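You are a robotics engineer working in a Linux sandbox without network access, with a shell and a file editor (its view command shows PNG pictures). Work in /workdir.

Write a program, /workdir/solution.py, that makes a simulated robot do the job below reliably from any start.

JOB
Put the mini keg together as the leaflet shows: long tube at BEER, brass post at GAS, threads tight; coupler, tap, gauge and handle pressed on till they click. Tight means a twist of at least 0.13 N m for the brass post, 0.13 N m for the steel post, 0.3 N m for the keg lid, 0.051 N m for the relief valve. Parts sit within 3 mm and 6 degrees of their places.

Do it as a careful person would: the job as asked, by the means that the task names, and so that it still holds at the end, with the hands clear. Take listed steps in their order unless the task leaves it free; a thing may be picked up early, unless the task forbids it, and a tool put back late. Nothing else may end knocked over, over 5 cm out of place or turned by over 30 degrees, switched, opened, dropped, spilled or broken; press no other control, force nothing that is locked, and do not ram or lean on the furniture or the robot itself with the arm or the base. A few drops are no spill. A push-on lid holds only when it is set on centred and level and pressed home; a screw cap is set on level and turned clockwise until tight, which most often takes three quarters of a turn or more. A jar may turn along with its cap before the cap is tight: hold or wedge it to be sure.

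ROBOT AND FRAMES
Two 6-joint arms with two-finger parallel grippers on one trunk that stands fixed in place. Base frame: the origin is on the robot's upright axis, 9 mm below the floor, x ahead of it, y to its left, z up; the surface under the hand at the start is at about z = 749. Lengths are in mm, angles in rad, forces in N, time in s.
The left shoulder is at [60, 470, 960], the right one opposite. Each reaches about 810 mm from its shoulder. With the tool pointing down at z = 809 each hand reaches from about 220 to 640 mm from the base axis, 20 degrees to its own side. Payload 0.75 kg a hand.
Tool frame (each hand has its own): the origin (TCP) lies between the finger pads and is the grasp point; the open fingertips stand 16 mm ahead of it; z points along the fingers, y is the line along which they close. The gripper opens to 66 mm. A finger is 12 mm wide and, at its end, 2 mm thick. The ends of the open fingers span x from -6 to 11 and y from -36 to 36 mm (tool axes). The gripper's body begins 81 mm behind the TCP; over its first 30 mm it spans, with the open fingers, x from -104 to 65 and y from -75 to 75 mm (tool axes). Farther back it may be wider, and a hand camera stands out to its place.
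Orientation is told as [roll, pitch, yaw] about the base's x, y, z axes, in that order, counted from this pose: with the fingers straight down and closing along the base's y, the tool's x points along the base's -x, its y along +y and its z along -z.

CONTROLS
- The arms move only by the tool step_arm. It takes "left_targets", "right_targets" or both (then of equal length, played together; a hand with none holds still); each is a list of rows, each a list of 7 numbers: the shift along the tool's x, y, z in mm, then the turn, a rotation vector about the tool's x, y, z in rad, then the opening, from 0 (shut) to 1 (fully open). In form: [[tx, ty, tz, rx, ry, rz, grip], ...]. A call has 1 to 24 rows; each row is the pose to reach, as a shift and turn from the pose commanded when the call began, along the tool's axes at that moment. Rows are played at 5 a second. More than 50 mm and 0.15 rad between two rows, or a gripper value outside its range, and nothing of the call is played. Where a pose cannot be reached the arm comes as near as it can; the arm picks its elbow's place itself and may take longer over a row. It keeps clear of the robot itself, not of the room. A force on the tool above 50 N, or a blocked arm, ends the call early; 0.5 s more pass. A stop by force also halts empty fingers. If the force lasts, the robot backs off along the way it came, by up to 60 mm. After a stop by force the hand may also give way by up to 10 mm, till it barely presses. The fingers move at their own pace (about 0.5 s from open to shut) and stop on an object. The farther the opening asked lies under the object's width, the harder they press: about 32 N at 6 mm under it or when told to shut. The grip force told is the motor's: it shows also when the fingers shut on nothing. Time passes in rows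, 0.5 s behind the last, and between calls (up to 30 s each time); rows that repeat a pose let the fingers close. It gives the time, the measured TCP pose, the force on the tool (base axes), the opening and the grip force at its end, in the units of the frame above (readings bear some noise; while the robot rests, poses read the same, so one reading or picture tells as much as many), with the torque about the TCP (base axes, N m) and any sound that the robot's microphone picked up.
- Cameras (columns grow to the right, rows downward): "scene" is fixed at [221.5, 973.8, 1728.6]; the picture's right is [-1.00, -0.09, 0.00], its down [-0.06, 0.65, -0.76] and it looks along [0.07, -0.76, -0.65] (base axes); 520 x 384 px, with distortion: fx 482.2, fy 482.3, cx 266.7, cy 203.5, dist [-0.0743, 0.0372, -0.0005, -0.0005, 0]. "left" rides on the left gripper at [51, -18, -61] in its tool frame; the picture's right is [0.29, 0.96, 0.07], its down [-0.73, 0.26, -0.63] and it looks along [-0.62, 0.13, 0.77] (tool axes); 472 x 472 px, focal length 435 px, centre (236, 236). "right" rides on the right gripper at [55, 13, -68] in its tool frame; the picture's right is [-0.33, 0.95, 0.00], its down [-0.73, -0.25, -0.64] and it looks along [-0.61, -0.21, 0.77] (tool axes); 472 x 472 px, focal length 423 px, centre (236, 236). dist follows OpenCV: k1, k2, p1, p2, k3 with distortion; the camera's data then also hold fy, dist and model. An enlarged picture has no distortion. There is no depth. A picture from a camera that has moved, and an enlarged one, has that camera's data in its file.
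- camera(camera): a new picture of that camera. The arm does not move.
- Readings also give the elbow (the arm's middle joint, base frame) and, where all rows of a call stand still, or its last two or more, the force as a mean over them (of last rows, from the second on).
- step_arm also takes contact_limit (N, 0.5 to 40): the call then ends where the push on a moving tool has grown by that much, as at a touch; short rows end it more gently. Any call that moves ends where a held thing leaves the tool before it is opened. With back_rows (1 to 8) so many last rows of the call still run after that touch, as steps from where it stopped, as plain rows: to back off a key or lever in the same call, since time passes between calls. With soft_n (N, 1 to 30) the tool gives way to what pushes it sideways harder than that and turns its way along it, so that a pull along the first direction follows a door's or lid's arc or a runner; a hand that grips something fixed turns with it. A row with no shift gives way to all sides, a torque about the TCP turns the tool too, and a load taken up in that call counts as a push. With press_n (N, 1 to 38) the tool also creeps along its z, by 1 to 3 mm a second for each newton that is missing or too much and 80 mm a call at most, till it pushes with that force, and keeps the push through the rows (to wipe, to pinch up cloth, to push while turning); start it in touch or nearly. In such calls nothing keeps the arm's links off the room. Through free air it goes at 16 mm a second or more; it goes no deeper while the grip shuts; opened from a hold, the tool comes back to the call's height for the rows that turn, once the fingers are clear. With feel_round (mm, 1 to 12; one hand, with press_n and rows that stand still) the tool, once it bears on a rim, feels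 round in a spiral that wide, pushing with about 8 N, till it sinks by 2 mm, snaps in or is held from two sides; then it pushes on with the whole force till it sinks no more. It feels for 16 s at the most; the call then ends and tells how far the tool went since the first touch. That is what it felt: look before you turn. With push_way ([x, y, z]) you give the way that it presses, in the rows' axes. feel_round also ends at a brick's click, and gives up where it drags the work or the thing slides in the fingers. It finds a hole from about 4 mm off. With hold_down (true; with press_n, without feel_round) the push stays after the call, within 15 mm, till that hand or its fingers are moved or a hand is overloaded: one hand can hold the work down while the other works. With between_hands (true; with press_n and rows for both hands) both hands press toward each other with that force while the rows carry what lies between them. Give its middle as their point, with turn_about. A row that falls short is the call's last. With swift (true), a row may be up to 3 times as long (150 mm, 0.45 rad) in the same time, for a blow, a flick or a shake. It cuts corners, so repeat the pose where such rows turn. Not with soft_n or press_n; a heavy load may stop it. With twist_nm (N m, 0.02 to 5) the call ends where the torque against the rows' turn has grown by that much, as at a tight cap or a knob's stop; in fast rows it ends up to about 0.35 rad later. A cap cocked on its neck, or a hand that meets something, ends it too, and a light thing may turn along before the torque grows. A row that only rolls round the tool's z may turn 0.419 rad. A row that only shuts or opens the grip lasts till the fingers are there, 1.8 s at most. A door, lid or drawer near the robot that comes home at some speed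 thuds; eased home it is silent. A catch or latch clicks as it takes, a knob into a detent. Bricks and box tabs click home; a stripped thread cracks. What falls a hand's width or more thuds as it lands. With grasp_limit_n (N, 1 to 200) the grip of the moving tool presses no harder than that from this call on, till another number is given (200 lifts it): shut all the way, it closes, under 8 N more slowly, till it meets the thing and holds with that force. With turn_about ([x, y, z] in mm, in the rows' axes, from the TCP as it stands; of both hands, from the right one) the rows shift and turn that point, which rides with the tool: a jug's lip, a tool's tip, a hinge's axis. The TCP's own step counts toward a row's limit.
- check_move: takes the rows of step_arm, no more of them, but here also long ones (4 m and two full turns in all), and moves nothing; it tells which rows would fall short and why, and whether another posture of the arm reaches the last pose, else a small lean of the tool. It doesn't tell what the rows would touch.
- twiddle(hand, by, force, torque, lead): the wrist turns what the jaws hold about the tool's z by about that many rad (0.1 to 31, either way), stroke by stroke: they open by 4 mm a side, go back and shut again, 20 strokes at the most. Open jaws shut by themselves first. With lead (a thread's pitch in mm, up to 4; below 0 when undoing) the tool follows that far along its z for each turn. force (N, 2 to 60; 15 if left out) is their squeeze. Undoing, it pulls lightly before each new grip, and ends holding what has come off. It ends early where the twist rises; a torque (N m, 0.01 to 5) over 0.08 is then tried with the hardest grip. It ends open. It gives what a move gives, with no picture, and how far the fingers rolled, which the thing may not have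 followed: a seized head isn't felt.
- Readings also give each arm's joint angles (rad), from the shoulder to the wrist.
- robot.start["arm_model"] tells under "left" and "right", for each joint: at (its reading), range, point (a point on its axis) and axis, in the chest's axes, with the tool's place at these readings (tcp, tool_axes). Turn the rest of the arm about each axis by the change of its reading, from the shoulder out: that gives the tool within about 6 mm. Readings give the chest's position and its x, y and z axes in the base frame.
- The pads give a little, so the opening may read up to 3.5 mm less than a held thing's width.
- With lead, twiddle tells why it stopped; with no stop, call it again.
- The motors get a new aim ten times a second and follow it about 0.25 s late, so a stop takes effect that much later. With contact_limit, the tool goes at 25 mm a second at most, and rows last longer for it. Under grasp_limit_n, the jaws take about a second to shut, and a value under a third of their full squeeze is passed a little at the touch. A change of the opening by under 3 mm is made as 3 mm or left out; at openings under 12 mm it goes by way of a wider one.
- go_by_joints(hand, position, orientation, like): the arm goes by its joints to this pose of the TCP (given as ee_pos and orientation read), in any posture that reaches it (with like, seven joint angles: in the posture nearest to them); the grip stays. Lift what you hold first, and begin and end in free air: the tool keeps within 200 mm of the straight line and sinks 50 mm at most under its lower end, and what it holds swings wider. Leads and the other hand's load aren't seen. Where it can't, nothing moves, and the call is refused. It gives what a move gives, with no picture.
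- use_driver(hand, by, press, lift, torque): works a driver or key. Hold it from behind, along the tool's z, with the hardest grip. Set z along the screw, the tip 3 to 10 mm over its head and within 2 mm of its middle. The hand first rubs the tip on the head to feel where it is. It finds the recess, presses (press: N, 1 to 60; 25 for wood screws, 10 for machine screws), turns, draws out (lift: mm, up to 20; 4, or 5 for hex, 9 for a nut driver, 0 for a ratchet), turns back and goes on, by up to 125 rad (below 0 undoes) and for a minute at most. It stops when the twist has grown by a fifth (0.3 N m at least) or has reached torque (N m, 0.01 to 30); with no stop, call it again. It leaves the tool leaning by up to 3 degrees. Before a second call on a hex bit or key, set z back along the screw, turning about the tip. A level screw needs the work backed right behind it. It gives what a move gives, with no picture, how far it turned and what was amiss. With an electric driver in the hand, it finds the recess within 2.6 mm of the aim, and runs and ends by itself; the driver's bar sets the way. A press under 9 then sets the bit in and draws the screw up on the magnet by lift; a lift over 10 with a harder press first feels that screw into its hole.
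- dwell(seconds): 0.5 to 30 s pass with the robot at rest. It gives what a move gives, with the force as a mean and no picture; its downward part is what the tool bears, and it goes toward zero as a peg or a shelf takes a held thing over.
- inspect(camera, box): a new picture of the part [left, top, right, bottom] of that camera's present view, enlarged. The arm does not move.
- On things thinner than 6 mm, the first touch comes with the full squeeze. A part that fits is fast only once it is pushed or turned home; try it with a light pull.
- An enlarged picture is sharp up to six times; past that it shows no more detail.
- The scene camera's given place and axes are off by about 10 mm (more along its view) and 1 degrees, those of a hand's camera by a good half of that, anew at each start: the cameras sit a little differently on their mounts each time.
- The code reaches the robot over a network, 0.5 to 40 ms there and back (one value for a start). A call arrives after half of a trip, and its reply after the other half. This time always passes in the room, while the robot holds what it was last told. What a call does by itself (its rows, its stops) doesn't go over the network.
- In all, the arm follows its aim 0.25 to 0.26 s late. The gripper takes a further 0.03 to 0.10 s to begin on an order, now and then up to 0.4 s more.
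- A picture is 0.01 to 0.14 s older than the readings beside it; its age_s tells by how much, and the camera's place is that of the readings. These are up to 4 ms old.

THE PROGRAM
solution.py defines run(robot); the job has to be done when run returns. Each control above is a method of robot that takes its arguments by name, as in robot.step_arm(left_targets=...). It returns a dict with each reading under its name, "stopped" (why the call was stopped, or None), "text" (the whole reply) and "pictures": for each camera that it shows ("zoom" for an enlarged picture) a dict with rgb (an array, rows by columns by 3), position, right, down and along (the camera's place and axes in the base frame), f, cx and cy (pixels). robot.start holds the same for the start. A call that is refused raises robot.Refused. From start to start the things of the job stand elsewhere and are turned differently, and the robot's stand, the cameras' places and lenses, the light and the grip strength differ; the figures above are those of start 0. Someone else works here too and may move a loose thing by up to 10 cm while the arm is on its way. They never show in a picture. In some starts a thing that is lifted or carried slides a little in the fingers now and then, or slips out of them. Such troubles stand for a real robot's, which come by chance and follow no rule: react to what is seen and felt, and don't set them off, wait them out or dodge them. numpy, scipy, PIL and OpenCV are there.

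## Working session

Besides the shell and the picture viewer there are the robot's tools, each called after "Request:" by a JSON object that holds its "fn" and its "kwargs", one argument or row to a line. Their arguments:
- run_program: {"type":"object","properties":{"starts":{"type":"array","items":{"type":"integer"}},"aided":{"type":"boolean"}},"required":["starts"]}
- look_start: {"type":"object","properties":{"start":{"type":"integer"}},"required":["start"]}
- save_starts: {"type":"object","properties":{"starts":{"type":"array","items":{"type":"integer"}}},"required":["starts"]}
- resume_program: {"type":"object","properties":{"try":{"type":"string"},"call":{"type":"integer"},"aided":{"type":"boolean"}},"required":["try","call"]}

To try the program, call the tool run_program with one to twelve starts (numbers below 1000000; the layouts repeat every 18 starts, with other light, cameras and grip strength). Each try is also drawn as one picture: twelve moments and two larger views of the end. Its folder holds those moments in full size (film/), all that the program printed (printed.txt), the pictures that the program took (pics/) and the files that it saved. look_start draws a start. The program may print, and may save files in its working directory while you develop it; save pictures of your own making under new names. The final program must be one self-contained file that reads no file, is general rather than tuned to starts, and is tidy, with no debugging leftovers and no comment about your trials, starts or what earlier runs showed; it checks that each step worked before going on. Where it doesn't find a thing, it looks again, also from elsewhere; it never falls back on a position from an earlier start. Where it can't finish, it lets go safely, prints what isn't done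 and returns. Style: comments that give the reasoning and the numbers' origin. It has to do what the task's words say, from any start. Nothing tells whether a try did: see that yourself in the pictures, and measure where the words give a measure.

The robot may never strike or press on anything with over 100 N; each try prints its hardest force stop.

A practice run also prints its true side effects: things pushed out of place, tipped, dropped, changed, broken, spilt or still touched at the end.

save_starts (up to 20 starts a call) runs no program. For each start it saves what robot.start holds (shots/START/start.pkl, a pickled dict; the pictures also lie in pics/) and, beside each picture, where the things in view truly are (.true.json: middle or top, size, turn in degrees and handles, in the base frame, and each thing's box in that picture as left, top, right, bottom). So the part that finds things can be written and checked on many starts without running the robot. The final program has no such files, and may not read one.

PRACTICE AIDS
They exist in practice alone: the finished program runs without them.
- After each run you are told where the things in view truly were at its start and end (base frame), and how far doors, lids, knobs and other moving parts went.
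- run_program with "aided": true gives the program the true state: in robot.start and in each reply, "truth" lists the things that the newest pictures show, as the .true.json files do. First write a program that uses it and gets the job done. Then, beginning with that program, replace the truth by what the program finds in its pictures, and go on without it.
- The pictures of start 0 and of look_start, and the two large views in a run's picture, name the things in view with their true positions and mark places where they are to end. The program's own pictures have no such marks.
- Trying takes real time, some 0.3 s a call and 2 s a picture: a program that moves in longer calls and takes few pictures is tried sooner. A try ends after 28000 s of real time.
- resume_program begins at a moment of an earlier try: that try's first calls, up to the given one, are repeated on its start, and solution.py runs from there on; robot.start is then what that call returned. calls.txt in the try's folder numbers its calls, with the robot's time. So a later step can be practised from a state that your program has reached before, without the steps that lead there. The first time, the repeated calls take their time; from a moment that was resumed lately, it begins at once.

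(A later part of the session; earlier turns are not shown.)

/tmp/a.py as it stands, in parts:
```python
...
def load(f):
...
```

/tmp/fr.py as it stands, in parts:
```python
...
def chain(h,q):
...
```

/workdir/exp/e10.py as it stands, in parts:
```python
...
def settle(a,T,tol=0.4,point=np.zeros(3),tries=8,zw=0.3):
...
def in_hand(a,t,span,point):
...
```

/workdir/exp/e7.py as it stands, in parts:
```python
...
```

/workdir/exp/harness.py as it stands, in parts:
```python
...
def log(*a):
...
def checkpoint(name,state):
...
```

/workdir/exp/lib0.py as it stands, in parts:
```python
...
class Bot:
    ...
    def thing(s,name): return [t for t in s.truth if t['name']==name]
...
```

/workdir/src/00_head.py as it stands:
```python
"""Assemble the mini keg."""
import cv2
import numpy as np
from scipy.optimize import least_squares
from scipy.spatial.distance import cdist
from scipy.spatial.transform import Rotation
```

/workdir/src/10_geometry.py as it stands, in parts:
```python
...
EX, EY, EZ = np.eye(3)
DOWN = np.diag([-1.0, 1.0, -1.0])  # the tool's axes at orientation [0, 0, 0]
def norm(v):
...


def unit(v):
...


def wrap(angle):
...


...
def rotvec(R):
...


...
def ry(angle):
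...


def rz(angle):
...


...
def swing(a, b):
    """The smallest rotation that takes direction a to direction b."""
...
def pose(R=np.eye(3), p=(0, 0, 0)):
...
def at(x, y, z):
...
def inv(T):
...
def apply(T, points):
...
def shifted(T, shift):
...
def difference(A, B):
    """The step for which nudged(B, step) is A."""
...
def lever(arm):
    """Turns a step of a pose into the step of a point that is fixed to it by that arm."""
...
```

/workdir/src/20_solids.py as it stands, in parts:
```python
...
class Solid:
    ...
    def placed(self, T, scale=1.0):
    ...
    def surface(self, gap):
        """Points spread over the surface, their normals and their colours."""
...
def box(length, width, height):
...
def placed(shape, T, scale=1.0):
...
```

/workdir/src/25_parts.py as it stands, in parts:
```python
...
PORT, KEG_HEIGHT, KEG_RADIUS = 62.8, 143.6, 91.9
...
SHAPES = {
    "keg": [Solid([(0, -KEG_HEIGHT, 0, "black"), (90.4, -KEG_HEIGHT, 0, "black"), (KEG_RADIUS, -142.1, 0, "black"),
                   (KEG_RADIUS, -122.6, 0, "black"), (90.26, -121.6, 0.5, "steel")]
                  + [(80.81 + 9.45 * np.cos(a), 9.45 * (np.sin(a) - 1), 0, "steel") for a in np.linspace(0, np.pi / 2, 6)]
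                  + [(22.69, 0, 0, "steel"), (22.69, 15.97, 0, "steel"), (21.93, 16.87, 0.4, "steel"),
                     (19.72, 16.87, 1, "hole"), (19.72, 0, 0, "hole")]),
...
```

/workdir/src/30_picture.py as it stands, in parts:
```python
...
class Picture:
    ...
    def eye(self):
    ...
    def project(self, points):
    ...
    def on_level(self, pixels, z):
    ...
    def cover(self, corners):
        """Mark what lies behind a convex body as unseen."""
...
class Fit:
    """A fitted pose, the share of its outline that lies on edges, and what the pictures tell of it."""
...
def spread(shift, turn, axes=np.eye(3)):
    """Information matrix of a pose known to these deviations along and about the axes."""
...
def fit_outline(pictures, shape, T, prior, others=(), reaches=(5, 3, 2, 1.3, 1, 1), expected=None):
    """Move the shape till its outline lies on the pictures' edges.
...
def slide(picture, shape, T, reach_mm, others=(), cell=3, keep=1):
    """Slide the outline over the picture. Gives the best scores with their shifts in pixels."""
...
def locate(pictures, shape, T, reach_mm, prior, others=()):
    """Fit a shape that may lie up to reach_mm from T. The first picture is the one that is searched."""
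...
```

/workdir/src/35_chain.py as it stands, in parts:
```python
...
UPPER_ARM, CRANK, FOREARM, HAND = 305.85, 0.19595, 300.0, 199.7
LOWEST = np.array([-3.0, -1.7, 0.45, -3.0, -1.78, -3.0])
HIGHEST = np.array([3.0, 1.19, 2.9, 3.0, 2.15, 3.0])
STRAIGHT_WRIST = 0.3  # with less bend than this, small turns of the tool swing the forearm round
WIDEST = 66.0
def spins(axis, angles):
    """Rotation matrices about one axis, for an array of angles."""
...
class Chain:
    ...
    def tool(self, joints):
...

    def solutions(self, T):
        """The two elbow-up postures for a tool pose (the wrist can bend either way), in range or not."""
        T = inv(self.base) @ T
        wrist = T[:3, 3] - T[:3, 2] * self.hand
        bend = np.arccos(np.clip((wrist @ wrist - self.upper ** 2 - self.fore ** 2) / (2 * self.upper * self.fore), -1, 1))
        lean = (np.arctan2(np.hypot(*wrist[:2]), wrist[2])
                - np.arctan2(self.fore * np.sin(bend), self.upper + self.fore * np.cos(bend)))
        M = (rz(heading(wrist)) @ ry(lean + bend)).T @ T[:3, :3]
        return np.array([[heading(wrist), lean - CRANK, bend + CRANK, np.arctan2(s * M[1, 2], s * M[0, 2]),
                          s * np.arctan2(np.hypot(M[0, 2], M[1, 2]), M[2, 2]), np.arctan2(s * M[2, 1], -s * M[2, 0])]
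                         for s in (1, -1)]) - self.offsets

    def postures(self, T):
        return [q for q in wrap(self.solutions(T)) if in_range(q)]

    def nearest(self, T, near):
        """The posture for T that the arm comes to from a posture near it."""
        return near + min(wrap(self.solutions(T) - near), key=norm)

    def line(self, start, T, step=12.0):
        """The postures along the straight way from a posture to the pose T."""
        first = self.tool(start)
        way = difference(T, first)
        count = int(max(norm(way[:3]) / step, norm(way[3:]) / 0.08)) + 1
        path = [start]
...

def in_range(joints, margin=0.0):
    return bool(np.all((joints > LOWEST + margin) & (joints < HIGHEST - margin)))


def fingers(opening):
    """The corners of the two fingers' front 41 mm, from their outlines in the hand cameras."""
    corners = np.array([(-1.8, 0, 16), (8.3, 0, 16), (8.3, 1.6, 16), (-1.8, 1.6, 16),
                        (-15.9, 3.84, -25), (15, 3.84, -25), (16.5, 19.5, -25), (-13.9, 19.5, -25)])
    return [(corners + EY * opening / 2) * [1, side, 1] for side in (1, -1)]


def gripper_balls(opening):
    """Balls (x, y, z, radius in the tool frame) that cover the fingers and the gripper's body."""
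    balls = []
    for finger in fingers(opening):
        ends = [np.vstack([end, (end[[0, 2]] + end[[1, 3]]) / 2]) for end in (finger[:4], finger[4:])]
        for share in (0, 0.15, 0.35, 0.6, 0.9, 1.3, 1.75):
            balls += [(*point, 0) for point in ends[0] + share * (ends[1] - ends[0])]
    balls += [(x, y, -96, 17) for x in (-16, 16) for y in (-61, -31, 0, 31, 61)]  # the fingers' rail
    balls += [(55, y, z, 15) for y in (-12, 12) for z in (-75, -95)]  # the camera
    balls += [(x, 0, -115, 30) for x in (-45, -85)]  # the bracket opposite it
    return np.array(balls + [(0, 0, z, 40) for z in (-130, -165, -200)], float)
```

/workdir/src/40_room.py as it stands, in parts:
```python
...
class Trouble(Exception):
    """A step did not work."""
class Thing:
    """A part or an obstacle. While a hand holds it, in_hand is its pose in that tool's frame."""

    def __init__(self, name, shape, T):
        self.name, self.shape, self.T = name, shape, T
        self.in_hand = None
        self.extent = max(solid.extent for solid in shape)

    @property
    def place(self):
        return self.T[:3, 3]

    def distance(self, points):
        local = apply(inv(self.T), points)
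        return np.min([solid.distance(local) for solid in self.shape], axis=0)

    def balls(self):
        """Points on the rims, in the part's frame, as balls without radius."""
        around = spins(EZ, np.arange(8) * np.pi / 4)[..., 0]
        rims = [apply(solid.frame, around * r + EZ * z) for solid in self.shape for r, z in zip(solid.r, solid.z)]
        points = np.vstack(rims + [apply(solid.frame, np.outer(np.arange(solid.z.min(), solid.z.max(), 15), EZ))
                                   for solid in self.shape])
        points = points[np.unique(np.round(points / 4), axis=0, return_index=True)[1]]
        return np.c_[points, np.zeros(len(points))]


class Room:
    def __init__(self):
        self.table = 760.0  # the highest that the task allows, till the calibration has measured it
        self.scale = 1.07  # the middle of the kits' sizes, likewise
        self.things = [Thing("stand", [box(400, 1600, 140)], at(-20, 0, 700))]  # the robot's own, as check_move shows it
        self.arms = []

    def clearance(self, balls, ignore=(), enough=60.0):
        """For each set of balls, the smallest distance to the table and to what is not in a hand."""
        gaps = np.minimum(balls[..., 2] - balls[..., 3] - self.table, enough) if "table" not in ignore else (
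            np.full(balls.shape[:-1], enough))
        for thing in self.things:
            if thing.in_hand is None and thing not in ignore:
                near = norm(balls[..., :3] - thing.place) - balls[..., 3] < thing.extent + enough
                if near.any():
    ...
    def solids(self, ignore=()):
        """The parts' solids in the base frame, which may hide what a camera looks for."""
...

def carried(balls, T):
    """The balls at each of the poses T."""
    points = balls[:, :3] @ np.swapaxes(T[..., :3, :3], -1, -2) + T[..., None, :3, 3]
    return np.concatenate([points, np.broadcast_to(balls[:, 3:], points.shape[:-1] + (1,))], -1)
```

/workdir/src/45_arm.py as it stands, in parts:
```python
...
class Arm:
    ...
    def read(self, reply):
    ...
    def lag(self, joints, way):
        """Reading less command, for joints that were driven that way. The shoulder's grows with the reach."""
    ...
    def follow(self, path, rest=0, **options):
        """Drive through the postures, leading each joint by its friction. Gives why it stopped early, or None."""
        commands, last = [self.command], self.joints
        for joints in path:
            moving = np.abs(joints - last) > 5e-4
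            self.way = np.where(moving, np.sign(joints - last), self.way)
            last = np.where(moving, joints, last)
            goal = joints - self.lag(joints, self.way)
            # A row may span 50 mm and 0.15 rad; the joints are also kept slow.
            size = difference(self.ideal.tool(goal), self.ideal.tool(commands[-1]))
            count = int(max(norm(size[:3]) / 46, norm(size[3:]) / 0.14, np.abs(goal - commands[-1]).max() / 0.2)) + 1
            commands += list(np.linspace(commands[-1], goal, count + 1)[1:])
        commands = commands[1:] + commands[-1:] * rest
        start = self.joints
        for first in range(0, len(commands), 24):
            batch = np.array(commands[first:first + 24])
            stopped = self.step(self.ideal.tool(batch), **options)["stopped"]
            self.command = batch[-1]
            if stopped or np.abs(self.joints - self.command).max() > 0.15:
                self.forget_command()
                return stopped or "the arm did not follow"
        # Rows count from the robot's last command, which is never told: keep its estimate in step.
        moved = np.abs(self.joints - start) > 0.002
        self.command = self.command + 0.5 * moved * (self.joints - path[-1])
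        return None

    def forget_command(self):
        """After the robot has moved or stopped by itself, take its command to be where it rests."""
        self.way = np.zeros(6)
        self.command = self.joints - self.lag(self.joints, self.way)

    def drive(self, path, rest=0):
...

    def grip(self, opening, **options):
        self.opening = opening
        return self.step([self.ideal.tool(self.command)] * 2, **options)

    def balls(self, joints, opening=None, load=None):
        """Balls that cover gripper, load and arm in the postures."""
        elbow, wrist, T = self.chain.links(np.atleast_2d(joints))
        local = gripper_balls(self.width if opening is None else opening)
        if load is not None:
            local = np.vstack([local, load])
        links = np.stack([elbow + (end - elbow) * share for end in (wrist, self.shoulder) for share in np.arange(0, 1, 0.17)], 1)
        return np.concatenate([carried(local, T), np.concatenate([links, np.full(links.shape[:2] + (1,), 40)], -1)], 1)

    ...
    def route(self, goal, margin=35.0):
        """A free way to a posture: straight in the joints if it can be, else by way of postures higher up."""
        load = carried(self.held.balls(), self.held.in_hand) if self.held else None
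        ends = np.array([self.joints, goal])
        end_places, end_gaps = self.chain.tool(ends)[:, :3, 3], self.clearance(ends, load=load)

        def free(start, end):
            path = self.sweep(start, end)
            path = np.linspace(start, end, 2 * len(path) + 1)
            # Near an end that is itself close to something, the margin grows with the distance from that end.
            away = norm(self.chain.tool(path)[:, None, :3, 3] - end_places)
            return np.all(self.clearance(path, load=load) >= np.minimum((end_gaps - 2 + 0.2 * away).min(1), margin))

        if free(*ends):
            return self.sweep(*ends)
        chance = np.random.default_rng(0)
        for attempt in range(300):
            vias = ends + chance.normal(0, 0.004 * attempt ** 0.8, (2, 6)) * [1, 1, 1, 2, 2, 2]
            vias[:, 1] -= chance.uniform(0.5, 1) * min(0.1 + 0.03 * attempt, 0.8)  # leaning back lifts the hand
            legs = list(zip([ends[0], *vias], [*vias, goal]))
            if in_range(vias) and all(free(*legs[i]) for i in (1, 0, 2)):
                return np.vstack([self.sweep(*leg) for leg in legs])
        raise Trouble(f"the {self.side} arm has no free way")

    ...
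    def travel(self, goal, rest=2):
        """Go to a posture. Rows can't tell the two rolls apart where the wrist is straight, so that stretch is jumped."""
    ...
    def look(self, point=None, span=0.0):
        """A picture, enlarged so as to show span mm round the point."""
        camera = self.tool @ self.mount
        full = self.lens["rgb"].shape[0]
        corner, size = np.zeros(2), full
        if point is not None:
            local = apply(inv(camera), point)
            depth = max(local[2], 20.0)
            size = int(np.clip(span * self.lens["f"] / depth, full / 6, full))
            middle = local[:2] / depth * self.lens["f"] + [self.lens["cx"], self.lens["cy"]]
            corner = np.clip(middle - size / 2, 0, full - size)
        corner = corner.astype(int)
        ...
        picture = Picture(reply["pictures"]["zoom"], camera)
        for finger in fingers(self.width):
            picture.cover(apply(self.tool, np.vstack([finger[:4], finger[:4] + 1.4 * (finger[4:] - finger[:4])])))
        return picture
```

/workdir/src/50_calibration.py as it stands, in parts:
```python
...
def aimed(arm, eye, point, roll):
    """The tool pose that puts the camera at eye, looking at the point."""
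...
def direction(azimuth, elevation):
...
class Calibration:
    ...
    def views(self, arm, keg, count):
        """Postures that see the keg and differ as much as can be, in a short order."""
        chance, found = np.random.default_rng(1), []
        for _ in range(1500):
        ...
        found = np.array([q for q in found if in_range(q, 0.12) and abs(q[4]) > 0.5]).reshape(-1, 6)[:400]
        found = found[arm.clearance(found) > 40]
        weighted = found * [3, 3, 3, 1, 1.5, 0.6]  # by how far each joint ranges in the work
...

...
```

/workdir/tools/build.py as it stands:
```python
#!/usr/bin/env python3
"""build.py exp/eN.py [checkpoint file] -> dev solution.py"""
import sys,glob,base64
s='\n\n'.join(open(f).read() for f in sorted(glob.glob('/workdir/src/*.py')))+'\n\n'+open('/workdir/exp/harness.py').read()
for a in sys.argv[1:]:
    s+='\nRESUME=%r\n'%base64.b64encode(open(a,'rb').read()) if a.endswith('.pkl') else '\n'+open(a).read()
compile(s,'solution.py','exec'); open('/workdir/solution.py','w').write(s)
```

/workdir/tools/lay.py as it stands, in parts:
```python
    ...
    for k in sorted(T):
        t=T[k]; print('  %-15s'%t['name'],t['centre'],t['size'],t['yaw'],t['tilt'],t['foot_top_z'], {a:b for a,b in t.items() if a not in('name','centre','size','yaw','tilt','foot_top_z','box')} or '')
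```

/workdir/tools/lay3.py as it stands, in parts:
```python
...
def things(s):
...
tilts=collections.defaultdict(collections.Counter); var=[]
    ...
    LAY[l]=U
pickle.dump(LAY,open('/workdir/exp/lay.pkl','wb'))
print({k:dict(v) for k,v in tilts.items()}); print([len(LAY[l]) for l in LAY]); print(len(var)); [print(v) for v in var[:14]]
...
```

View /tmp/m.png

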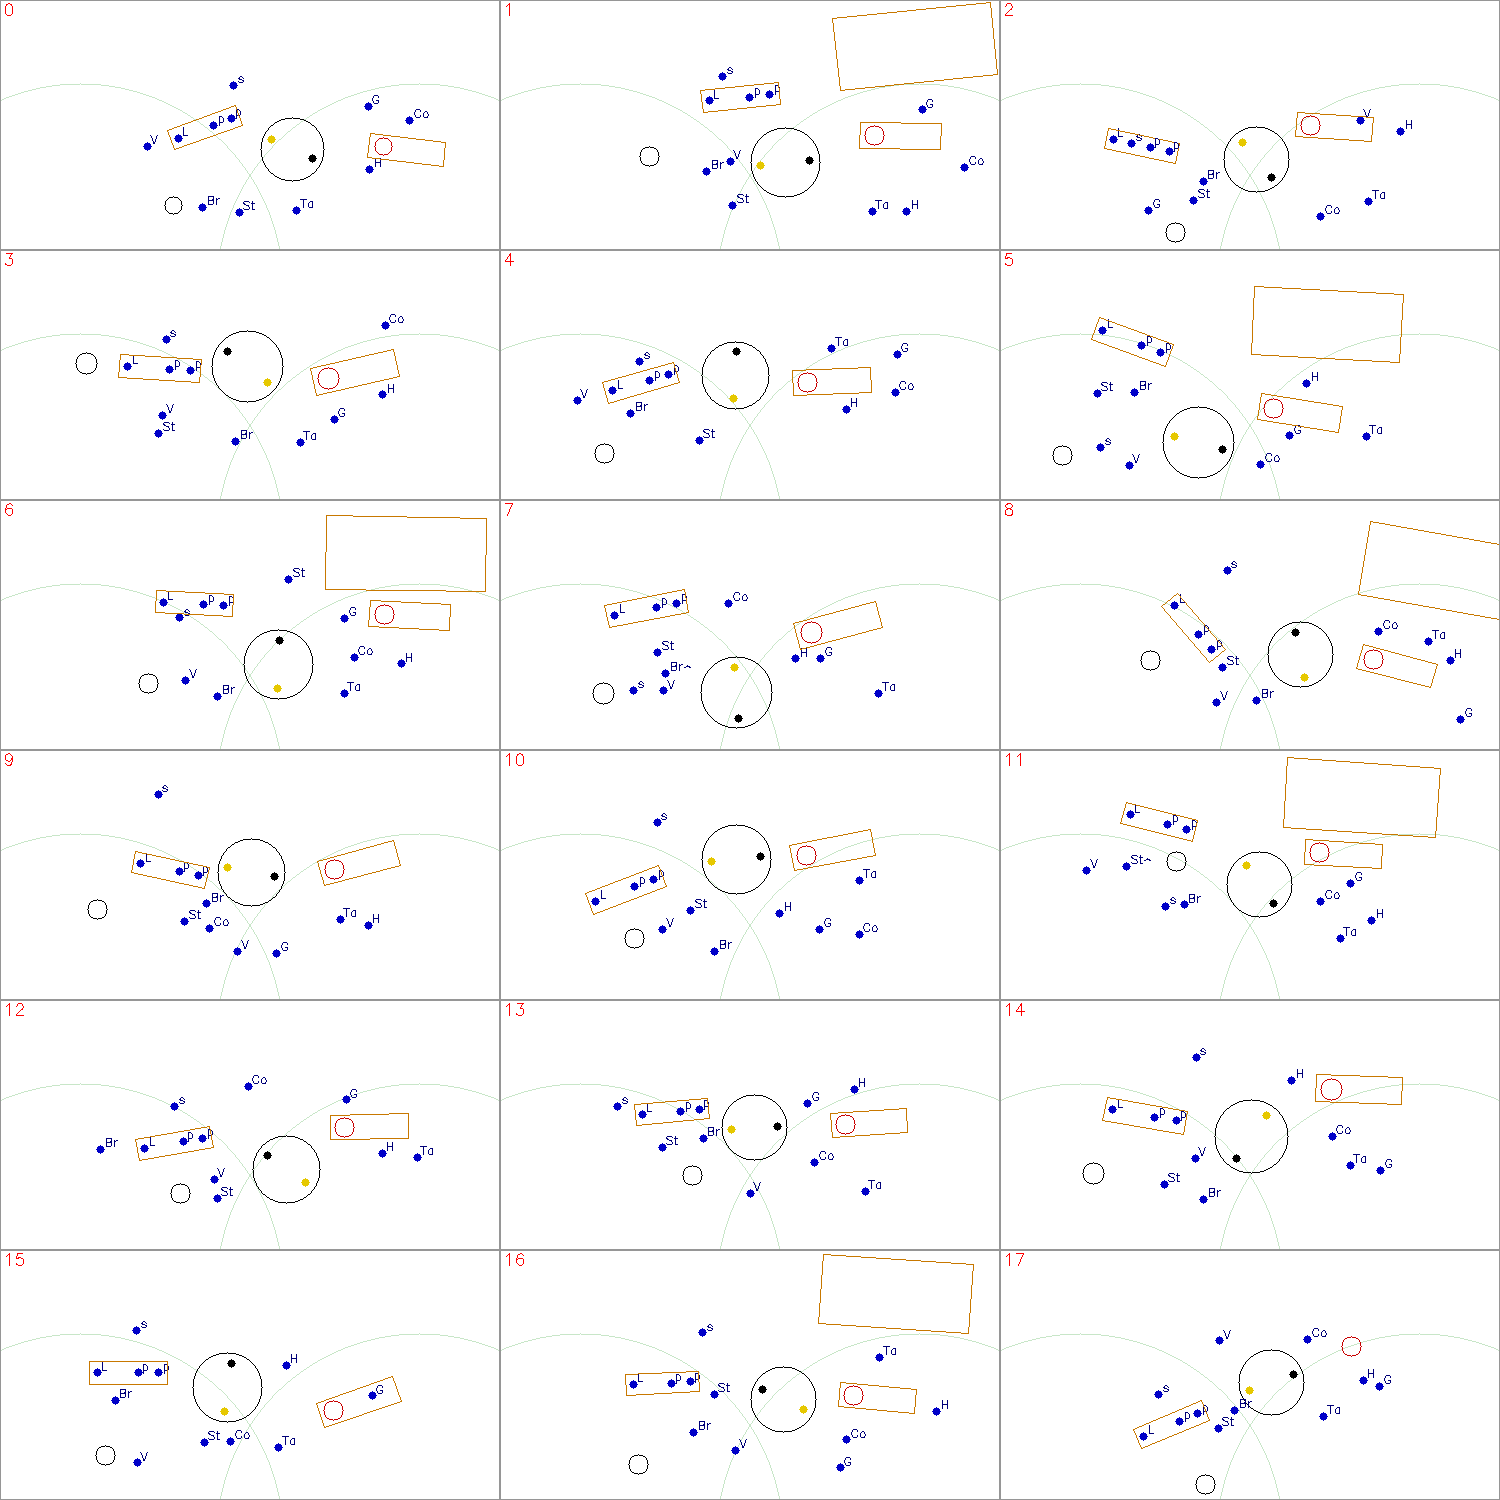

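```bash
cd /workdir
python3 - <<'EOF'
p='/workdir/src/35_chain.py'; s=open(p).read()
a=s.index('    def solutions(self, T):'); b=s.index('    def nearest(')
s=s[:a]+'''    def solutions(self, T):
        """The two elbow-up postures for each tool pose (the wrist can bend either way), in range or not."""
        T = inv(self.base) @ T
        x, y, z = np.moveaxis(T[..., :3, 3] - T[..., :3, 2] * self.hand, -1, 0)
        cosine = (x * x + y * y + z * z - self.upper ** 2 - self.fore ** 2) / (2 * self.upper * self.fore)
        bend = np.arccos(np.clip(cosine, -1, 1))
        lean = np.arctan2(np.hypot(x, y), z) - np.arctan2(self.fore * np.sin(bend), self.upper + self.fore * np.cos(bend))
        M = spins(EY, -lean - bend) @ spins(EZ, -np.arctan2(y, x)) @ T[..., :3, :3]
        M = np.moveaxis(M, (-2, -1), (0, 1))
        both = [[np.arctan2(y, x), lean - CRANK, bend + CRANK, np.arctan2(s * M[1, 2], s * M[0, 2]),
                 s * np.arctan2(np.hypot(M[0, 2], M[1, 2]), M[2, 2]), np.arctan2(s * M[2, 1], -s * M[2, 0])] for s in (1, -1)]
        return wrap(np.moveaxis(both, (0, 1), (-2, -1)) - self.offsets)

    def postures(self, T):
        """The postures for the tool poses that are in range and keep the wrist bent."""
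        joints = self.solutions(T).reshape(-1, 6)
        return joints[(leeway(joints) > 0) & (np.abs(joints[:, 4]) > STRAIGHT_WRIST)]

    def rates(self, joints, point):
        """How fast a point that is fixed to the tool moves with each joint (3 x 6)."""
        points = self.tool(joints + 1e-4 * np.eye(7, 6)) @ np.r_[point, 1]
        return (points[:6, :3] - points[6, :3]).T / 1e-4

'''+s[b:]
a=s.index('def in_range('); b=s.index('def fingers(')
s=s[:a]+'''def leeway(joints):
    return np.minimum(joints - LOWEST, HIGHEST - joints).min(-1)


'''+s[b:]
a=s.index('def gripper_balls(')
s=s[:a]+'''def gripper_balls():
    """Balls (x, y, z, radius in the tool frame) that cover the shut gripper, and how they move as it opens."""
    balls = []
    for side, finger in zip((0.5, -0.5), fingers(0)):
        ends = [np.vstack([end, (end[[0, 2]] + end[[1, 3]]) / 2]) for end in (finger[:4], finger[4:])]
        for share in (0, 0.15, 0.35, 0.6, 0.9, 1.3, 1.75):
            balls += [(*point, 0, side) for point in ends[0] + share * (ends[1] - ends[0])]
    balls += [(x, y, -96, 17, 0) for x in (-16, 16) for y in (-61, -31, 0, 31, 61)]  # the fingers' rail
    balls += [(55, y, z, 15, 0) for y in (-12, 12) for z in (-75, -95)]  # the camera
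    balls += [(x, 0, -115, 30, 0) for x in (-45, -85)]  # the bracket opposite it
    balls = np.array(balls + [(0, 0, z, 40, 0) for z in (-130, -165, -200)])
    return balls[:, :4], np.outer(balls[:, 4], [0, 1, 0, 0])


GRIPPER, GRIPPER_SPREAD = gripper_balls()
'''
open(p,'w').write(s)

p='/workdir/src/40_room.py'; s=open(p).read()
a=s.index('def carried(')
s=s[:a]+'''def carried(balls, T):
    """The balls at each of the poses T."""
    points = balls[..., :3] @ np.swapaxes(T[..., :3, :3], -1, -2) + T[..., None, :3, 3]
    return np.concatenate([points, np.broadcast_to(balls[..., 3:], points.shape[:-1] + (1,))], -1)
'''
open(p,'w').write(s)

p='/workdir/src/50_calibration.py'; s=open(p).read()
a=s.index('        chance, found = np'); b=s.index('        found = found[arm.clearance')
s=s[:a]+'''        draws = np.random.default_rng(1).uniform([230, 0, 0.45, 0], [420, 2 * np.pi, 1.5, 2 * np.pi], (1500, 4))
        found = arm.chain.postures(np.array([aimed(arm, keg.place + far * direction(azimuth, elevation), keg.place - 40 * EZ, roll)
                                             for far, azimuth, elevation, roll in draws]))
        found = found[(leeway(found) > 0.12) & (np.abs(found[:, 4]) > 0.5)][:400]
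'''+s[b:]
open(p,'w').write(s)

p='/workdir/src/45_arm.py'; s=open(p).read()
s=s.replace("if in_range(vias) and","if leeway(vias).min() > 0 and np.abs(vias[:, 4]).min() > STRAIGHT_WRIST and")
s=s.replace('''        local = gripper_balls(self.width if opening is None else opening)
        if load is not None:
            local = np.vstack([local, load])
''','''        local = GRIPPER + GRIPPER_SPREAD * np.reshape(max(self.width, self.opening) if opening is None else opening, (-1, 1, 1))
        if load is not None:
            local = np.vstack([local[0], load])
''')
s=s.replace('''        moved = np.abs(self.joints - start) > 0.002
        self.command = self.command + 0.5 * moved * (self.joints - path[-1])
''','''        self.command = self.command + 0.5 * (last != start) * (self.joints - last)
''')
s=s.replace('''            goal = joints - self.lag(joints, self.way)
''','''            goal = np.where(last != self.joints, last - self.lag(last, self.way), self.command)
''')
s=s.replace('''        """After the robot has moved or stopped by itself, take its command to be where it rests."""
        self.way = np.zeros(6)
        self.command = self.joints - self.lag(self.joints, self.way)
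''','''        """After a stop the robot commands the pose that it measures."""
        self.way, self.command = np.zeros(6), self.joints
''')
s=s.replace('''    def grip(self, opening, **options):''','''    def settle(self, point, goal, across, along, tries=10):
        """Bring a point of the tool to the goal, within tolerances across and along the shoulder's swing.

        A joint at rest breaks loose in jumps of about 5 mrad. Those of the wrist move the
        point least, so it makes most of the correction, and every try is read back.
        """
        for _ in range(tries):
            rates = self.chain.rates(self.joints, point)
            swung = np.outer(unit(rates[:, 1]), unit(rates[:, 1]))
            weigh = (np.eye(3) - swung) / across + swung / along
            miss = goal - apply(self.tool, point)
            if norm(weigh @ miss) < 1:
                return True
            if norm(miss - swung @ miss) > 3:
                self.line(shifted(self.tool, miss), 3, rest=1)
                continue
            miss, rates, step = weigh @ miss, weigh @ rates, np.zeros(6)
            for _ in range(3):
                joint = np.argmax(np.abs(miss @ rates) / np.maximum(norm(rates.T), 120 / across * (np.arange(6) != 1))
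                                  * [0.8, 1, 0.6, 1, 1, 0])
                if norm(miss) > 0.6:
                    share = miss @ rates[:, joint] / (rates[:, joint] @ rates[:, joint])
                    step[joint], miss = step[joint] + share, miss - share * rates[:, joint]
            log("   settle", goal - apply(self.tool, point), step * 1e3)
            self.drive([self.joints + step], rest=1)
        return False

    def grip(self, opening, **options):''')
open(p,'w').write(s)

p='/workdir/src/25_parts.py'; s=open(p).read()
s+='''
# How a part can rest: its axis' tilt from upright and its spin about that axis, in degrees.
RESTS = {
    "short tube": [(0, 0), (86.4, 0), (180, 0)], "long tube": [(0, 0), (88.9, 0)], "poppet": [(0, 0), (90, 0)],
    "brass post": [(0, 0), (90, 0), (180, 0)], "steel post": [(0, 0), (90, 0), (180, 0)], "seal": [(0, 0)], "lid": [(0, 0)],
    "valve": [(0, 0), (90, 0)], "coupler": [(0, 0), (93.4, 20), (93.4, 160)], "tap": [(0, 0), (93.8, 14), (93.8, 166)],
    "gauge": [(0, 0), (90, 90), (90, -90)], "handle": [(0, 0), (86.4, 0)],
}
# Where the fingers may pinch a part: height on its axis and the width there.
PINCHES = {
    "short tube": [(43, 12.97), (28, 7.58)], "long tube": [(122, 7.58)], "poppet": [(17, 10.5)],
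    "brass post": [(23.5, 18.3)], "steel post": [(23.5, 18.3)], "seal": [(4.5, 55.5)], "lid": [(9, 55.6)],
    "valve": [(11, 18.05)], "coupler": [(34, 26.45), (26, 26.45), (19.5, 26.45), (7, 30.2)],
    "tap": [(34, 26.45), (26, 26.45), (19.5, 26.45), (7, 30.2)], "gauge": [(34.5, 38.2), (34.5, 17.14)],
    "handle": [(35, 20.3)],
}
POINTED = ("coupler", "tap", "gauge")  # the parts whose spin shows in the leaflet's view from above
'''
open(p,'w').write(s)
EOF
cat > src/60_grasps.py <<'EOF'
# ---------------------------------------------------------------------------
# Choosing grasps. A lying part has to be stood up on its way, so the grasp must
# suit both the place where it lies and the place where it goes.
# ---------------------------------------------------------------------------
PINCH = np.array([3.0, 0.0, 11.0])  # the middle of the pads, 5 mm behind their ends
BACK_OFF = 40.0  # the hand comes and goes along its fingers from this far
SPINS = np.arange(24) * np.pi / 12


def turns_about_z(angles):
    T = np.zeros((len(angles), 4, 4)) + np.eye(4)
    T[:, :3, :3] = spins(EZ, angles)
    return T


def opening_for(width):
    return np.minimum(width + 14, WIDEST)


class Grasps:
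    """All grasps of a part: tool poses in its frame, the widths, and their families.

    Grasps of a round part that differ only by a spin about its axis are one family.
    """

    def __init__(self, thing, scale):
        skin = np.vstack([solid.surface(1.2)[0] for solid in thing.shape])
        poses, self.widths, self.tilts, self.families = [], [], [], []
        choices = itertools.product(PINCHES[thing.name], np.radians(np.arange(0, 121, 10)), (0, np.pi))
        for family, ((height, width), tilt, flip) in enumerate(choices):
            near = skin[np.abs(skin[:, 2] - height * scale) < 45]
            for number, spin in enumerate(SPINS):
                R = rz(spin) @ ry(-tilt) @ DOWN @ rz(flip)
                T = pose(R, EZ * height * scale - R @ PINCH)
                # What the closing fingers, taken 1 mm wider, meet first must be the pinch, not a flange or a barb.
                x, y, z = apply(inv(T), near).T
                behind = 16 - z
                between = (behind > -1) & (x > -2.8 - 0.344 * behind) & (x < 9.3 + 0.2 * behind)
                if abs(2 * np.max((np.abs(y) - 0.094 * behind)[between], initial=0) + 0.5 - width * scale) < 1.2:
                    poses.append(T)
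                    self.widths.append(width * scale)
                    self.tilts.append(tilt)
                    self.families.append(family * len(SPINS) + number * (thing.name in POINTED))
        self.poses, self.widths, self.tilts, self.families = map(np.array, (poses, self.widths, self.tilts, self.families))

    def best_of_family(self, costs):
        best = np.full(self.families.max() + 1, np.inf)
        np.minimum.at(best, self.families, costs)
        return best[self.families]


def reach_costs(arm, tools, openings, rise, ignore, back=BACK_OFF):
    """How awkward each tool pose is (infinite where it can't be worked in), and the posture for it.

    The hand must also be free to back off from there and to rise.
    """
    stations = np.stack([tools, tools @ at(0, 0, -back), at(0, 0, rise) @ tools, at(0, 0, rise / 3) @ tools], 1)
    joints = np.swapaxes(arm.chain.solutions(stations), 1, 2)
    room_left, bend = leeway(joints).min(2), np.abs(joints[..., 4]).min(2)
    costs = (0.05 / (np.abs(room_left) + 0.05) + 0.2 / np.maximum(bend - 0.2, 0.01)
             + 0.2 / np.maximum(joints[:, :, 0, 2] - 0.3, 0.01) + 0.02 * norm(joints[:, :, 0] - arm.joints))
    costs[(room_left < 0) | (bend < STRAIGHT_WRIST + 0.05) | (np.ptp(joints, axis=2).max(2) > 1.2)] = np.inf
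    rows, branch = np.arange(len(tools)), costs.argmin(1)
    costs, joints, openings = costs[rows, branch], joints[rows, branch], np.broadcast_to(openings, len(tools))
    for station in range(stations.shape[1]):
        left = np.flatnonzero(np.isfinite(costs))
        if len(left):
            balls = arm.balls(joints[left, station], openings[left])
            balls[..., 3] += np.where(balls[..., 3] > 0, 6, 0)  # the fingers may come nearer than the body
            gaps = arm.room.clearance(balls, ignore, 15.0)
            costs[left] += np.where(gaps > 1.2, 1.0 / np.maximum(gaps, 1), np.inf)
    return costs, joints[:, 0]
EOF
sed -i 's/^import cv2/import itertools\n\nimport cv2/' src/00_head.py
cat > src/55_recognise.py <<'EOF'
# ---------------------------------------------------------------------------
# Telling how a part lies.
# ---------------------------------------------------------------------------
def rest_poses(thing):
    """The part's resting poses on the level z = 0, with the middle of its axis over the origin."""
    skin = np.vstack([solid.surface(1.0)[0] for solid in thing.shape])
    poses = []
    for tilt, spin in np.radians(RESTS[thing.name]):
        R = ry(tilt) @ rz(spin)
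        poses.append(pose(R, [-R[0, 2] * skin[:, 2].max() / 2, 0, -(skin @ R[2]).min()]))
    return poses


def search_pose(pictures, thing, foot, reach, others):
    """The best fit of the part in any resting pose near the point foot."""
    first, starts = pictures[0], []
    for rest in rest_poses(thing):
        plain = abs(rest[2, 2]) > 0.99 and thing.name not in POINTED
        for yaw in np.arange(0, np.pi / 3 if plain else 2 * np.pi, 0.14):
            T = pose(rz(yaw), foot) @ rest
            for score, shift in slide(first, thing.shape, T, reach, others, cell=6):
                middle = apply(T, thing.middle)
                starts.append((score, shifted(T, first.on_level(first.project(middle) + shift, middle[2]) - middle)))
    starts.sort(key=lambda start: -start[0])
    prior = spread([5, 5, 0.5], [0.015, 0.015, 0.2])
    fits = [fit_outline(pictures, thing.shape, T, prior, others, (9, 6, 4, 3, 2, 1.3, 1, 1)) for _, T in starts[:6]]
    return max(fits, key=lambda fit: fit.score, default=Fit(thing.T))
EOF
python3 - <<'EOF'
p='/workdir/src/40_room.py'; s=open(p).read()
s=s.replace('''    def distance(self, points):
        local''','''    @property
    def middle(self):
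        """The middle of a part's axis, in its own frame."""
        return EZ * max(solid.surface(3.0)[0][:, 2].max() for solid in self.shape) / 2

    def distance(self, points):
        local''')
open(p,'w').write(s)
EOF
cat > /tmp/t.py <<'EOF'
exec(open('/workdir/tools/dev.py').read())
for n in PINCHES:
    t=Thing(n,SHAPES[n],np.eye(4)); t0=time.time(); g=Grasps(t,1.0)
    print(n,len(g.poses),'%.2f'%(time.time()-t0),{w:sorted(set(np.degrees(g.tilts[g.widths==w]).round().astype(int).tolist())) for w in set(g.widths.tolist())},[round(r[2,3],1) for r in rest_poses(t)])
EOF
python3 /tmp/t.py | cut -c1-250
```

```text
short tube 982 0.06 {12.97: [0, 10, 20, 30, 40, 50, 60, 70, 80, 90, 100, 110, 120], 7.58: [50, 60, 70, 80, 90, 100, 110, 120]} [np.float64(-0.0), np.float64(3.8), np.float64(44.9)]
long tube 412 0.03 {7.58: [0, 40, 50, 60, 70, 80, 90, 100, 110, 120]} [np.float64(-0.0), np.float64(3.8)]
poppet 624 0.03 {10.5: [0, 10, 20, 30, 40, 50, 60, 70, 80, 90, 100, 110, 120]} [np.float64(-0.0), np.float64(5.3)]
brass post 608 0.04 {18.3: [0, 10, 20, 30, 40, 50, 60, 70, 80, 90, 100, 110, 120]} [np.float64(-0.0), np.float64(10.5), np.float64(31.6)]
steel post 608 0.04 {18.3: [0, 10, 20, 30, 40, 50, 60, 70, 80, 90, 100, 110, 120]} [np.float64(-0.0), np.float64(10.5), np.float64(31.6)]
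seal 624 0.04 {55.5: [0, 10, 20, 30, 40, 50, 60, 70, 80, 90, 100, 110, 120]} [np.float64(-0.0)]
lid 624 0.05 {55.6: [0, 10, 20, 30, 40, 50, 60, 70, 80, 90, 100, 110, 120]} [np.float64(-0.0)]
valve 624 0.03 {18.05: [0, 10, 20, 30, 40, 50, 60, 70, 80, 90, 100, 110, 120]} [np.float64(-0.0), np.float64(9.0)]
coupler 1240 0.20 {26.45: [0, 10, 20, 30, 40, 50, 60, 70, 80, 90, 100, 110, 120], 30.2: [0, 10, 20, 30, 40, 50, 60, 70, 80, 90, 100, 110, 120]} [np.float64(-0.0), np.float64(15.7), np.float64(15.7)]
tap 1165 0.20 {26.45: [0, 10, 20, 30, 40, 50, 60, 70, 80, 90, 100, 110, 120], 30.2: [0, 10, 20, 30, 40, 50, 60, 70, 80, 90, 100, 110, 120]} [np.float64(-0.0), np.float64(15.8), np.float64(15.8)]
gauge 194 0.09 {17.14: [0, 10, 20, 30, 40, 50, 60, 70, 80, 90, 100, 110, 120], 38.2: [0, 10, 20, 30, 40, 50, 60, 70, 80, 90, 100, 110, 120]} [np.float64(-0.0), np.float64(8.6), np.float64(8.6)]
handle 624 0.04 {20.3: [0, 10, 20, 30, 40, 50, 60, 70, 80, 90, 100, 110, 120]} [np.float64(-0.0), np.float64(8.1)]
```

```bash
cd /workdir && python3 - <<'EOF'
p='/workdir/src/60_grasps.py'; s=open(p).read()
s=s.replace("(np.abs(y) - 0.094 * behind)[between], initial=0) + 0.5 -","(np.abs(y) - 0.05 * behind)[between], initial=0) + 0.3 -")
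open(p,'w').write(s)
p='/workdir/src/45_arm.py'; s=open(p).read()
a=s.index('        for finger in fingers(self.width):\n            picture.cover')
s=s[:a]+'''        for arm in self.room.arms:
            for finger in fingers(arm.width):
                corners = apply(arm.tool, np.vstack([finger[:4], finger[:4] + 1.4 * (finger[4:] - finger[:4])]))
                if apply(inv(camera), corners)[:, 2].min() > 1:
                    picture.cover(corners)
        return picture
'''
s=s.replace('''    def grip(self, opening, **options):''','''    def dip(self, depth, point, **options):
        """Lower a point of the tool by the shoulder alone, so that no other joint breaks loose."""
        step = np.eye(6)[1] * -depth / self.chain.rates(self.joints, point)[2, 1]
        return self.follow(np.linspace(self.joints, self.joints + step, int(abs(depth) / 1.5) + 2)[1:], 1, **options)

    def roll(self, angle, step, **options):
        """Turn the last joint alone. Gives why it stopped early, or None."""
        count = int(abs(angle) / step) + 1
        commands = np.linspace(self.command, self.command + np.eye(6)[5] * angle, count + 1)[np.r_[1:count + 1, count]]
        for first in range(0, len(commands), 24):
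            batch = commands[first:first + 24]
            if self.step(self.ideal.tool(batch), **options)["stopped"]:
                self.forget_command()
                break
            self.command = batch[-1]
        return self.reply["stopped"]

    def grip(self, opening, **options):''')
open(p,'w').write(s)
EOF
cat > src/65_handling.py <<'EOF'
# ---------------------------------------------------------------------------
# Looking, picking up and putting in place.
# ---------------------------------------------------------------------------
def park(arm):
    """Fold the arm back over its own side of the table, where the other never comes."""
    home = np.array([-0.15 * arm.sign, -0.55, 2.0, 0, 1.3, 0])
    if norm((arm.joints - home)[:3]) > 0.1:
        arm.travel(home, rest=0)


def other_arm(arm):
    return next(other for other in arm.room.arms if other is not arm)


def viewpoint(arm, point, elevation, ignore, beside=None):
    """A posture from which the camera sees the point, best at right angles to another line of sight."""
    room, other = arm.room, other_arm(arm)
    choices = np.array(list(itertools.product((170, 250, 350, 480), SPINS, np.minimum(elevation + np.array([0, 0.25, -0.2]), 1.5))))
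    rays = direction(choices[:, 1], choices[:, 2]).T
    sight = point + rays[:, None] * np.linspace(25, choices[:, 0], 25).T[..., None]
    sight = np.concatenate([sight, np.zeros(sight.shape[:2] + (1,))], -1)
    theirs = other.balls(other.joints)[0]
    gaps = np.minimum(room.clearance(sight, [*ignore, "table"], 25.0),
                      (cdist(sight[:, 1:].reshape(-1, 4)[:, :3], theirs[:, :3]) - theirs[:, 3]).reshape(len(sight), -1).min(1))
    costs = (25 - gaps) / 8 + choices[:, 0] / 300 + 2 * np.abs(choices[:, 2] - elevation)
    if beside is not None:
        costs += 4 * (rays @ unit(beside)) ** 2
    rolls = turns_about_z(SPINS[::2]) @ inv(arm.mount)
    tools = np.array([aimed(arm, eye, point, 0) @ arm.mount for eye in sight[:, -1, :3]])[:, None] @ rolls
    joints = arm.chain.solutions(tools)
    costs = costs[:, None, None] + 0.25 * norm(joints - arm.joints)
    usable = (leeway(joints) > 0.08) & (np.abs(joints[..., 4]) > 0.4)
    joints = joints[usable][np.argsort(costs[usable])]
    for first in range(0, len(joints), 100):
        clear = np.flatnonzero(arm.clearance(joints[first:first + 100], opening=WIDEST) > 40)
        if len(clear):
            return joints[first + clear[0]]
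    raise Trouble(f"the {arm.side} camera has no view of the work")


def watch(arm, point, elevation, ignore, beside=None):
    arm.opening = WIDEST
    arm.travel(viewpoint(arm, point, elevation, ignore, beside))


def approach(arm, tool, joints):
    """Come to the back-off pose of a grasp."""
    arm.travel(arm.chain.nearest(tool @ at(0, 0, -BACK_OFF), joints))


def close_in(arm, tool, tolerance):
    """Go in along the fingers, making sure of the aim before they pass the part."""
    for back in (14, 0):
        arm.line(tool @ at(0, 0, -back), 6 if back else 4, rest=1)
        arm.settle(PINCH, apply(tool, PINCH - EZ * back), tolerance, 1.0)


def take(arm, thing, width, force=200):
    arm.grip(0, grasp_limit_n=force)
    log("take", thing.name, arm.width, width, arm.reply[arm.side + "_grasp_force"])
    if not -4 < arm.width - width < 3.5:
        raise Trouble(f"the fingers missed the {thing.name}")
    thing.in_hand, arm.held = inv(arm.tool) @ thing.T, thing
    thing.in_hand[1, 3] -= apply(thing.in_hand, EZ * apply(inv(thing.in_hand), PINCH)[2])[1]  # the fingers centre it


def let_go(arm):
    thing, arm.held = arm.held, None
    if thing:
        thing.in_hand = None
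    arm.grip(opening_for(arm.width - 2))


def sight_fit(arm, keg, point):
    """Measure with both cameras where the held part is against the keg, near that point."""
    room, thing = arm.room, arm.held
    span = 60 + 2 * thing.shape[0].r.max()
    wide, near = [[each.look(point, size) for each in room.arms] for size in (220, span)]
    hiding = room.solids([keg])
    fit = locate(wide[::1 if room.arms[1] is arm else -1], keg.shape, keg.T, 6, spread([2, 2, 0.1], [1e-4, 1e-4, 0.03]), hiding)
    log("  keg", fit.score, difference(fit.T, keg.T))
    room.move_keg(fit.T)
    for pair in zip(wide, near):
        # What is left of a camera's error shifts keg and part alike, so the keg tells it.
        own = fit_outline(pair, keg.shape, keg.T, spread(0.5, 0.002), hiding, (5, 3, 2, 1.3, 1))
        for picture in pair:
            picture.camera = keg.T @ inv(own.T) @ picture.camera
    pivot = lever(apply(arm.tool, PINCH) - thing.place)
    prior = pivot.T @ spread([2, 0.7, 2], [0.03, 0.06, 0.03], arm.tool[:3, :3]) @ pivot
    fit = locate(near[::1 if room.arms[1] is arm else -1], thing.shape, thing.T, 8, prior, room.solids([thing]))
    log("  part", fit.score, fit.count, difference(fit.T, thing.T), "in keg", apply(inv(keg.T), fit.T[:3, 3]) / room.scale)
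    thing.T, thing.in_hand = fit.T, inv(arm.tool) @ fit.T
    return fit
EOF
cat >> src/40_room.py <<'EOF'
EOF
python3 - <<'EOF'
p='/workdir/src/40_room.py'; s=open(p).read()
s=s.replace('''        self.arms = []
''','''        self.arms = []
        self.keg = None
        self.fitted = []  # the parts that are on the keg

    def move_keg(self, T):
        for thing in self.fitted:
            thing.T = T @ inv(self.keg.T) @ thing.T
        self.keg.T = T
''')
open(p,'w').write(s)
EOF
cat > exp/e15.py <<'EOF'
TN={'short tube':'short gas tube','long tube':'long dip tube','poppet':'poppet','brass post':'brass post','steel post':'steel post','seal':'lid seal','lid':'keg lid','valve':'relief valve','coupler':'gas coupler','tap':'beer tap','gauge':'pressure gauge','handle':'tap handle'}
def tr(robot,*names):
    for c in('scene','left','right')[:1]: robot.camera(camera=c)
    for n in names: log('TRUTH',n,[(t['centre'],t['yaw'],t['tilt'],t['foot_top_z']) for t in robot.truth.get(TN.get(n,n),[])])
def seed(room,U):
    s=room.scale; k=[t for t in U if t['name']=='mini keg'][0]; off=room.keg.place-np.r_[k['centre'][:2],k['foot_top_z'][0]+KEG_HEIGHT*s]; room.parts={}
    for t in U:
        c=np.array(t['centre'])+off; n={v:k for k,v in TN.items()}.get(t['name'])
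        if n:
            th=Thing(n,placed(SHAPES[n],np.eye(4),s),np.eye(4)); z=t['foot_top_z'][0]+off[2] if t['tilt']==0 else room.table
            th.foot=np.r_[c[:2],z]; th.T=at(*th.foot)@rest_poses(th)[0 if t['tilt']==0 else 1]; room.things.append(th); room.parts.setdefault(n,[]).append(th)
        elif t['name']!='mini keg': room.things.append(Thing(t['name'],[box(*t['size'][:2],t['size'][2]-(4 if 'board' in t['name'] else 0))],pose(rz(np.radians(t['yaw'])),np.r_[c[:2],room.table])))
def examine(a,t):
    room=a.room; pics=[]; mid=apply(t.T,t.middle)
    for k in range(2):
        watch(a,mid,0.9,[t],pics[0].eye-mid if pics else None); pics.append(a.look(mid,2*t.middle[2]+60))
    f=search_pose(pics,t,t.foot,20,room.solids([t])); t.T=f.T; log('examine',t.name,f.score,t.place,t.T[2,:3])
def fetch(a,t,x,entry,loose,force=200,want=None,anyspin=False):
    room=a.room; keg=room.keg; s=room.scale; park(other_arm(a)); examine(a,t); G=Grasps(t,s)
    rise=50 if t.name!='long tube' else 60
    pc,pq=reach_costs(a,t.T@G.poses,opening_for(G.widths),rise,[t])
    best=None
    for sp in (SPINS if anyspin else [0]):
        seat=keg.T@pose(rz(sp),[x*s,0,loose*s])
        sc,sq=reach_costs(a,seat@G.poses,opening_for(G.widths-2),(entry-loose)*s+18,[t]); tot=pc+G.best_of_family(sc)+(0 if want is None else want(G))
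        i=tot.argmin(); j=np.where(G.families==G.families[i],sc,np.inf).argmin()
        if best is None or tot[i]<best[0]: best=(tot[i],i,j,sq[j],seat)
    c,i,j,q,seat=best; log('plan',t.name,np.isfinite(pc).sum(),np.isfinite(sc).sum(),c,'tilt',G.tilts[i],G.widths[i],pq[i],q)
    assert np.isfinite(c)
    a.opening=opening_for(G.widths[i]); approach(a,t.T@G.poses[i],pq[i])
    f=locate([a.look(apply(t.T@G.poses[i],PINCH),90)],t.shape,t.T,5,spread([1,1,.4],[.01,.01,.03]),room.solids([t])); log('relook',f.score,difference(f.T,t.T)); t.T=f.T
    close_in(a,t.T@G.poses[i],0.8); take(a,t,G.widths[i],force); a.line(shifted(a.tool,EZ*rise),8)
    goal=inv(keg.T)@seat@G.poses[j]@inv(G.poses[i]); goal[2,3]=entry*s; t.goal=goal
    a.travel(a.chain.nearest(keg.T@at(0,0,18)@goal@inv(t.in_hand),q)); mouth=apply(keg.T,goal[:3,3])
    watch(other_arm(a),mouth+5*EZ,0.4,[t,keg],(a.tool@a.mount)[:3,3]-mouth)
    sight_fit(a,keg,mouth+15*EZ); hover(a,t); sight_fit(a,keg,mouth+8*EZ)
def hover(a,t,off=(0,0,0),gap=3):
    keg=a.room.keg; tip=t.in_hand[:3,3]; q=a.chain.nearest(shifted(keg.T@t.goal,off)@inv(t.in_hand),a.joints); q[1]+=gap/a.chain.rates(q,tip)[2,1]; T=a.chain.tool(q)
    if norm(apply(T,tip)-t.place)>4: a.line(T,3,1)
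    ok=a.settle(tip,apply(T,tip),0.5,1.5); log('hover',ok,t.place-apply(T,tip))
def sink(a,t,loose,off=(0,0,0)):
    keg=a.room.keg; s=a.room.scale; tip=t.in_hand[:3,3]; hover(a,t,off); z=keg.place[2]+loose*s; want=t.place[2]; n=0
    while t.place[2]>z+.7 and want>t.place[2]-3.5:
        d=min(7 if n<2 else 25,t.place[2]-z); want=min(want,t.place[2])-d
        if n==0: a.dip(d,tip)
        else: T=shifted(keg.T@t.goal,off); T[2,3]=want; a.line(T@inv(t.in_hand),2.5,1)
        n+=1; log('sink',apply(inv(keg.T),t.place)/s,'lag',t.place[2]-want,a.force)
def leave(a,t):
    let_go(a); a.line(a.tool@at(0,0,-BACK_OFF),8,1); room=a.room
    if t not in room.fitted: room.fitted.append(t)
    seen(a,t)
def seen(a,t):
    room=a.room; keg=room.keg; mid=apply(t.T,t.middle) if 'tube' not in t.name else apply(keg.T,t.goal[:3,3])
    if 'tube' in t.name: t.T=keg.T@t.goal@at(0,0,1.93*room.scale-2*t.middle[2])
    W=[x.look(keg.place,230) for x in(other_arm(a),a)]; f=locate(W,keg.shape,keg.T,8,spread([2,2,.1],[1e-4,1e-4,.03]),room.solids([keg])); room.move_keg(f.T)
    P=[x.look(mid,90) for x in(other_arm(a),a)]; f=locate(P,t.shape,t.T,12,spread([1,1,4],[.05,.05,.3]),room.solids([t])); t.T=f.T
    log('SEEN',t.name,f.score,apply(inv(keg.T),t.place)/room.scale,rotvec(inv(keg.T)@t.T)); tr(a.robot,t.name)
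def top_grasp(a,t,tip_z,width,q5=-2.85,yaw=None):
    room=a.room; p=np.r_[apply(room.keg.T,t.goal[:3,3])[:2],t.place[2]+tip_z*room.scale+16]
    q=a.chain.solutions(pose(rz(yaw or 0)@DOWN,p))[0]
    if yaw is None: q[5]=q5
    T=a.chain.tool(q); a.opening=opening_for(width); a.travel(a.chain.nearest(T@at(0,0,-30),q)); close_in(a,T,0.6); return T
def roll(a,by,step=0.3,**k):
    q0=a.joints.copy(); t0=a.tool; r=a.roll(by,step,**k)
    log('roll',by,'got',a.joints[5]-q0[5],'lag',a.command[5]-a.joints[5],'moved',difference(a.tool,t0)[:3].round(1),'F',a.force,'Tz',a.torque[2],a.width); return r
def run_down(a,t,T,force,twist=0.06):
    for k in range(7):
        a.grip(0,grasp_limit_n=force); stop=roll(a,2.9-a.joints[5],0.25,twist_nm=twist); tr(a.robot,t.name)
        a.grip(opening_for(a.width-4)); roll(a,-2.85-a.joints[5],0.4); a.settle(EZ*11,apply(T,EZ*11),.7,1.5)
        if stop: break
EOF
python3 - <<'EOF'
import pickle
L=pickle.load(open('/workdir/exp/lay.pkl','rb'))
open('/workdir/exp/lay.py','w').write('LAY='+repr({l:[{k:t[k] for k in('name','centre','size','yaw','tilt','foot_top_z')} for t in U] for l,U in L.items()})+'\n')
EOF
cat > exp/e16.py <<'EOF'
def main(robot,room):
    for a in room.arms: a.signs=np.array([-a.sign, 1, 1, -a.sign, 1, -a.sign])
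    room.things.insert(0,Room().things[0]); room.fitted=[]; del room.cal
    seed(room,LAY[7]+[dict(name='leaflet',centre=[714,-179,859],size=[435,199,275],yaw=-89)]); L,R=room.arms; P=room.parts
    for n,k,x,entry,loose in (('short tube',0,-PORT,11.18,-5),('long tube',0,PORT,11.18,-99),('poppet',0,-PORT,13.1,8.3),('poppet',1,PORT,13.1,8.3),('brass post',0,-PORT,33.5,8),('steel post',0,PORT,33.5,8)):
        t=P[n][k]; fetch(L,t,x,entry,loose); checkpoint('hover '+n+str(k),room); sink(L,t,loose); leave(L,t); checkpoint(n+str(k),room)
EOF
sed -i '1,2d' exp/e7.py; tools/build.py exp/e7.py exp/lay.py exp/e15.py exp/e16.py runs/012_start7/ck_cal.pkl
```

```text
(no output)
```

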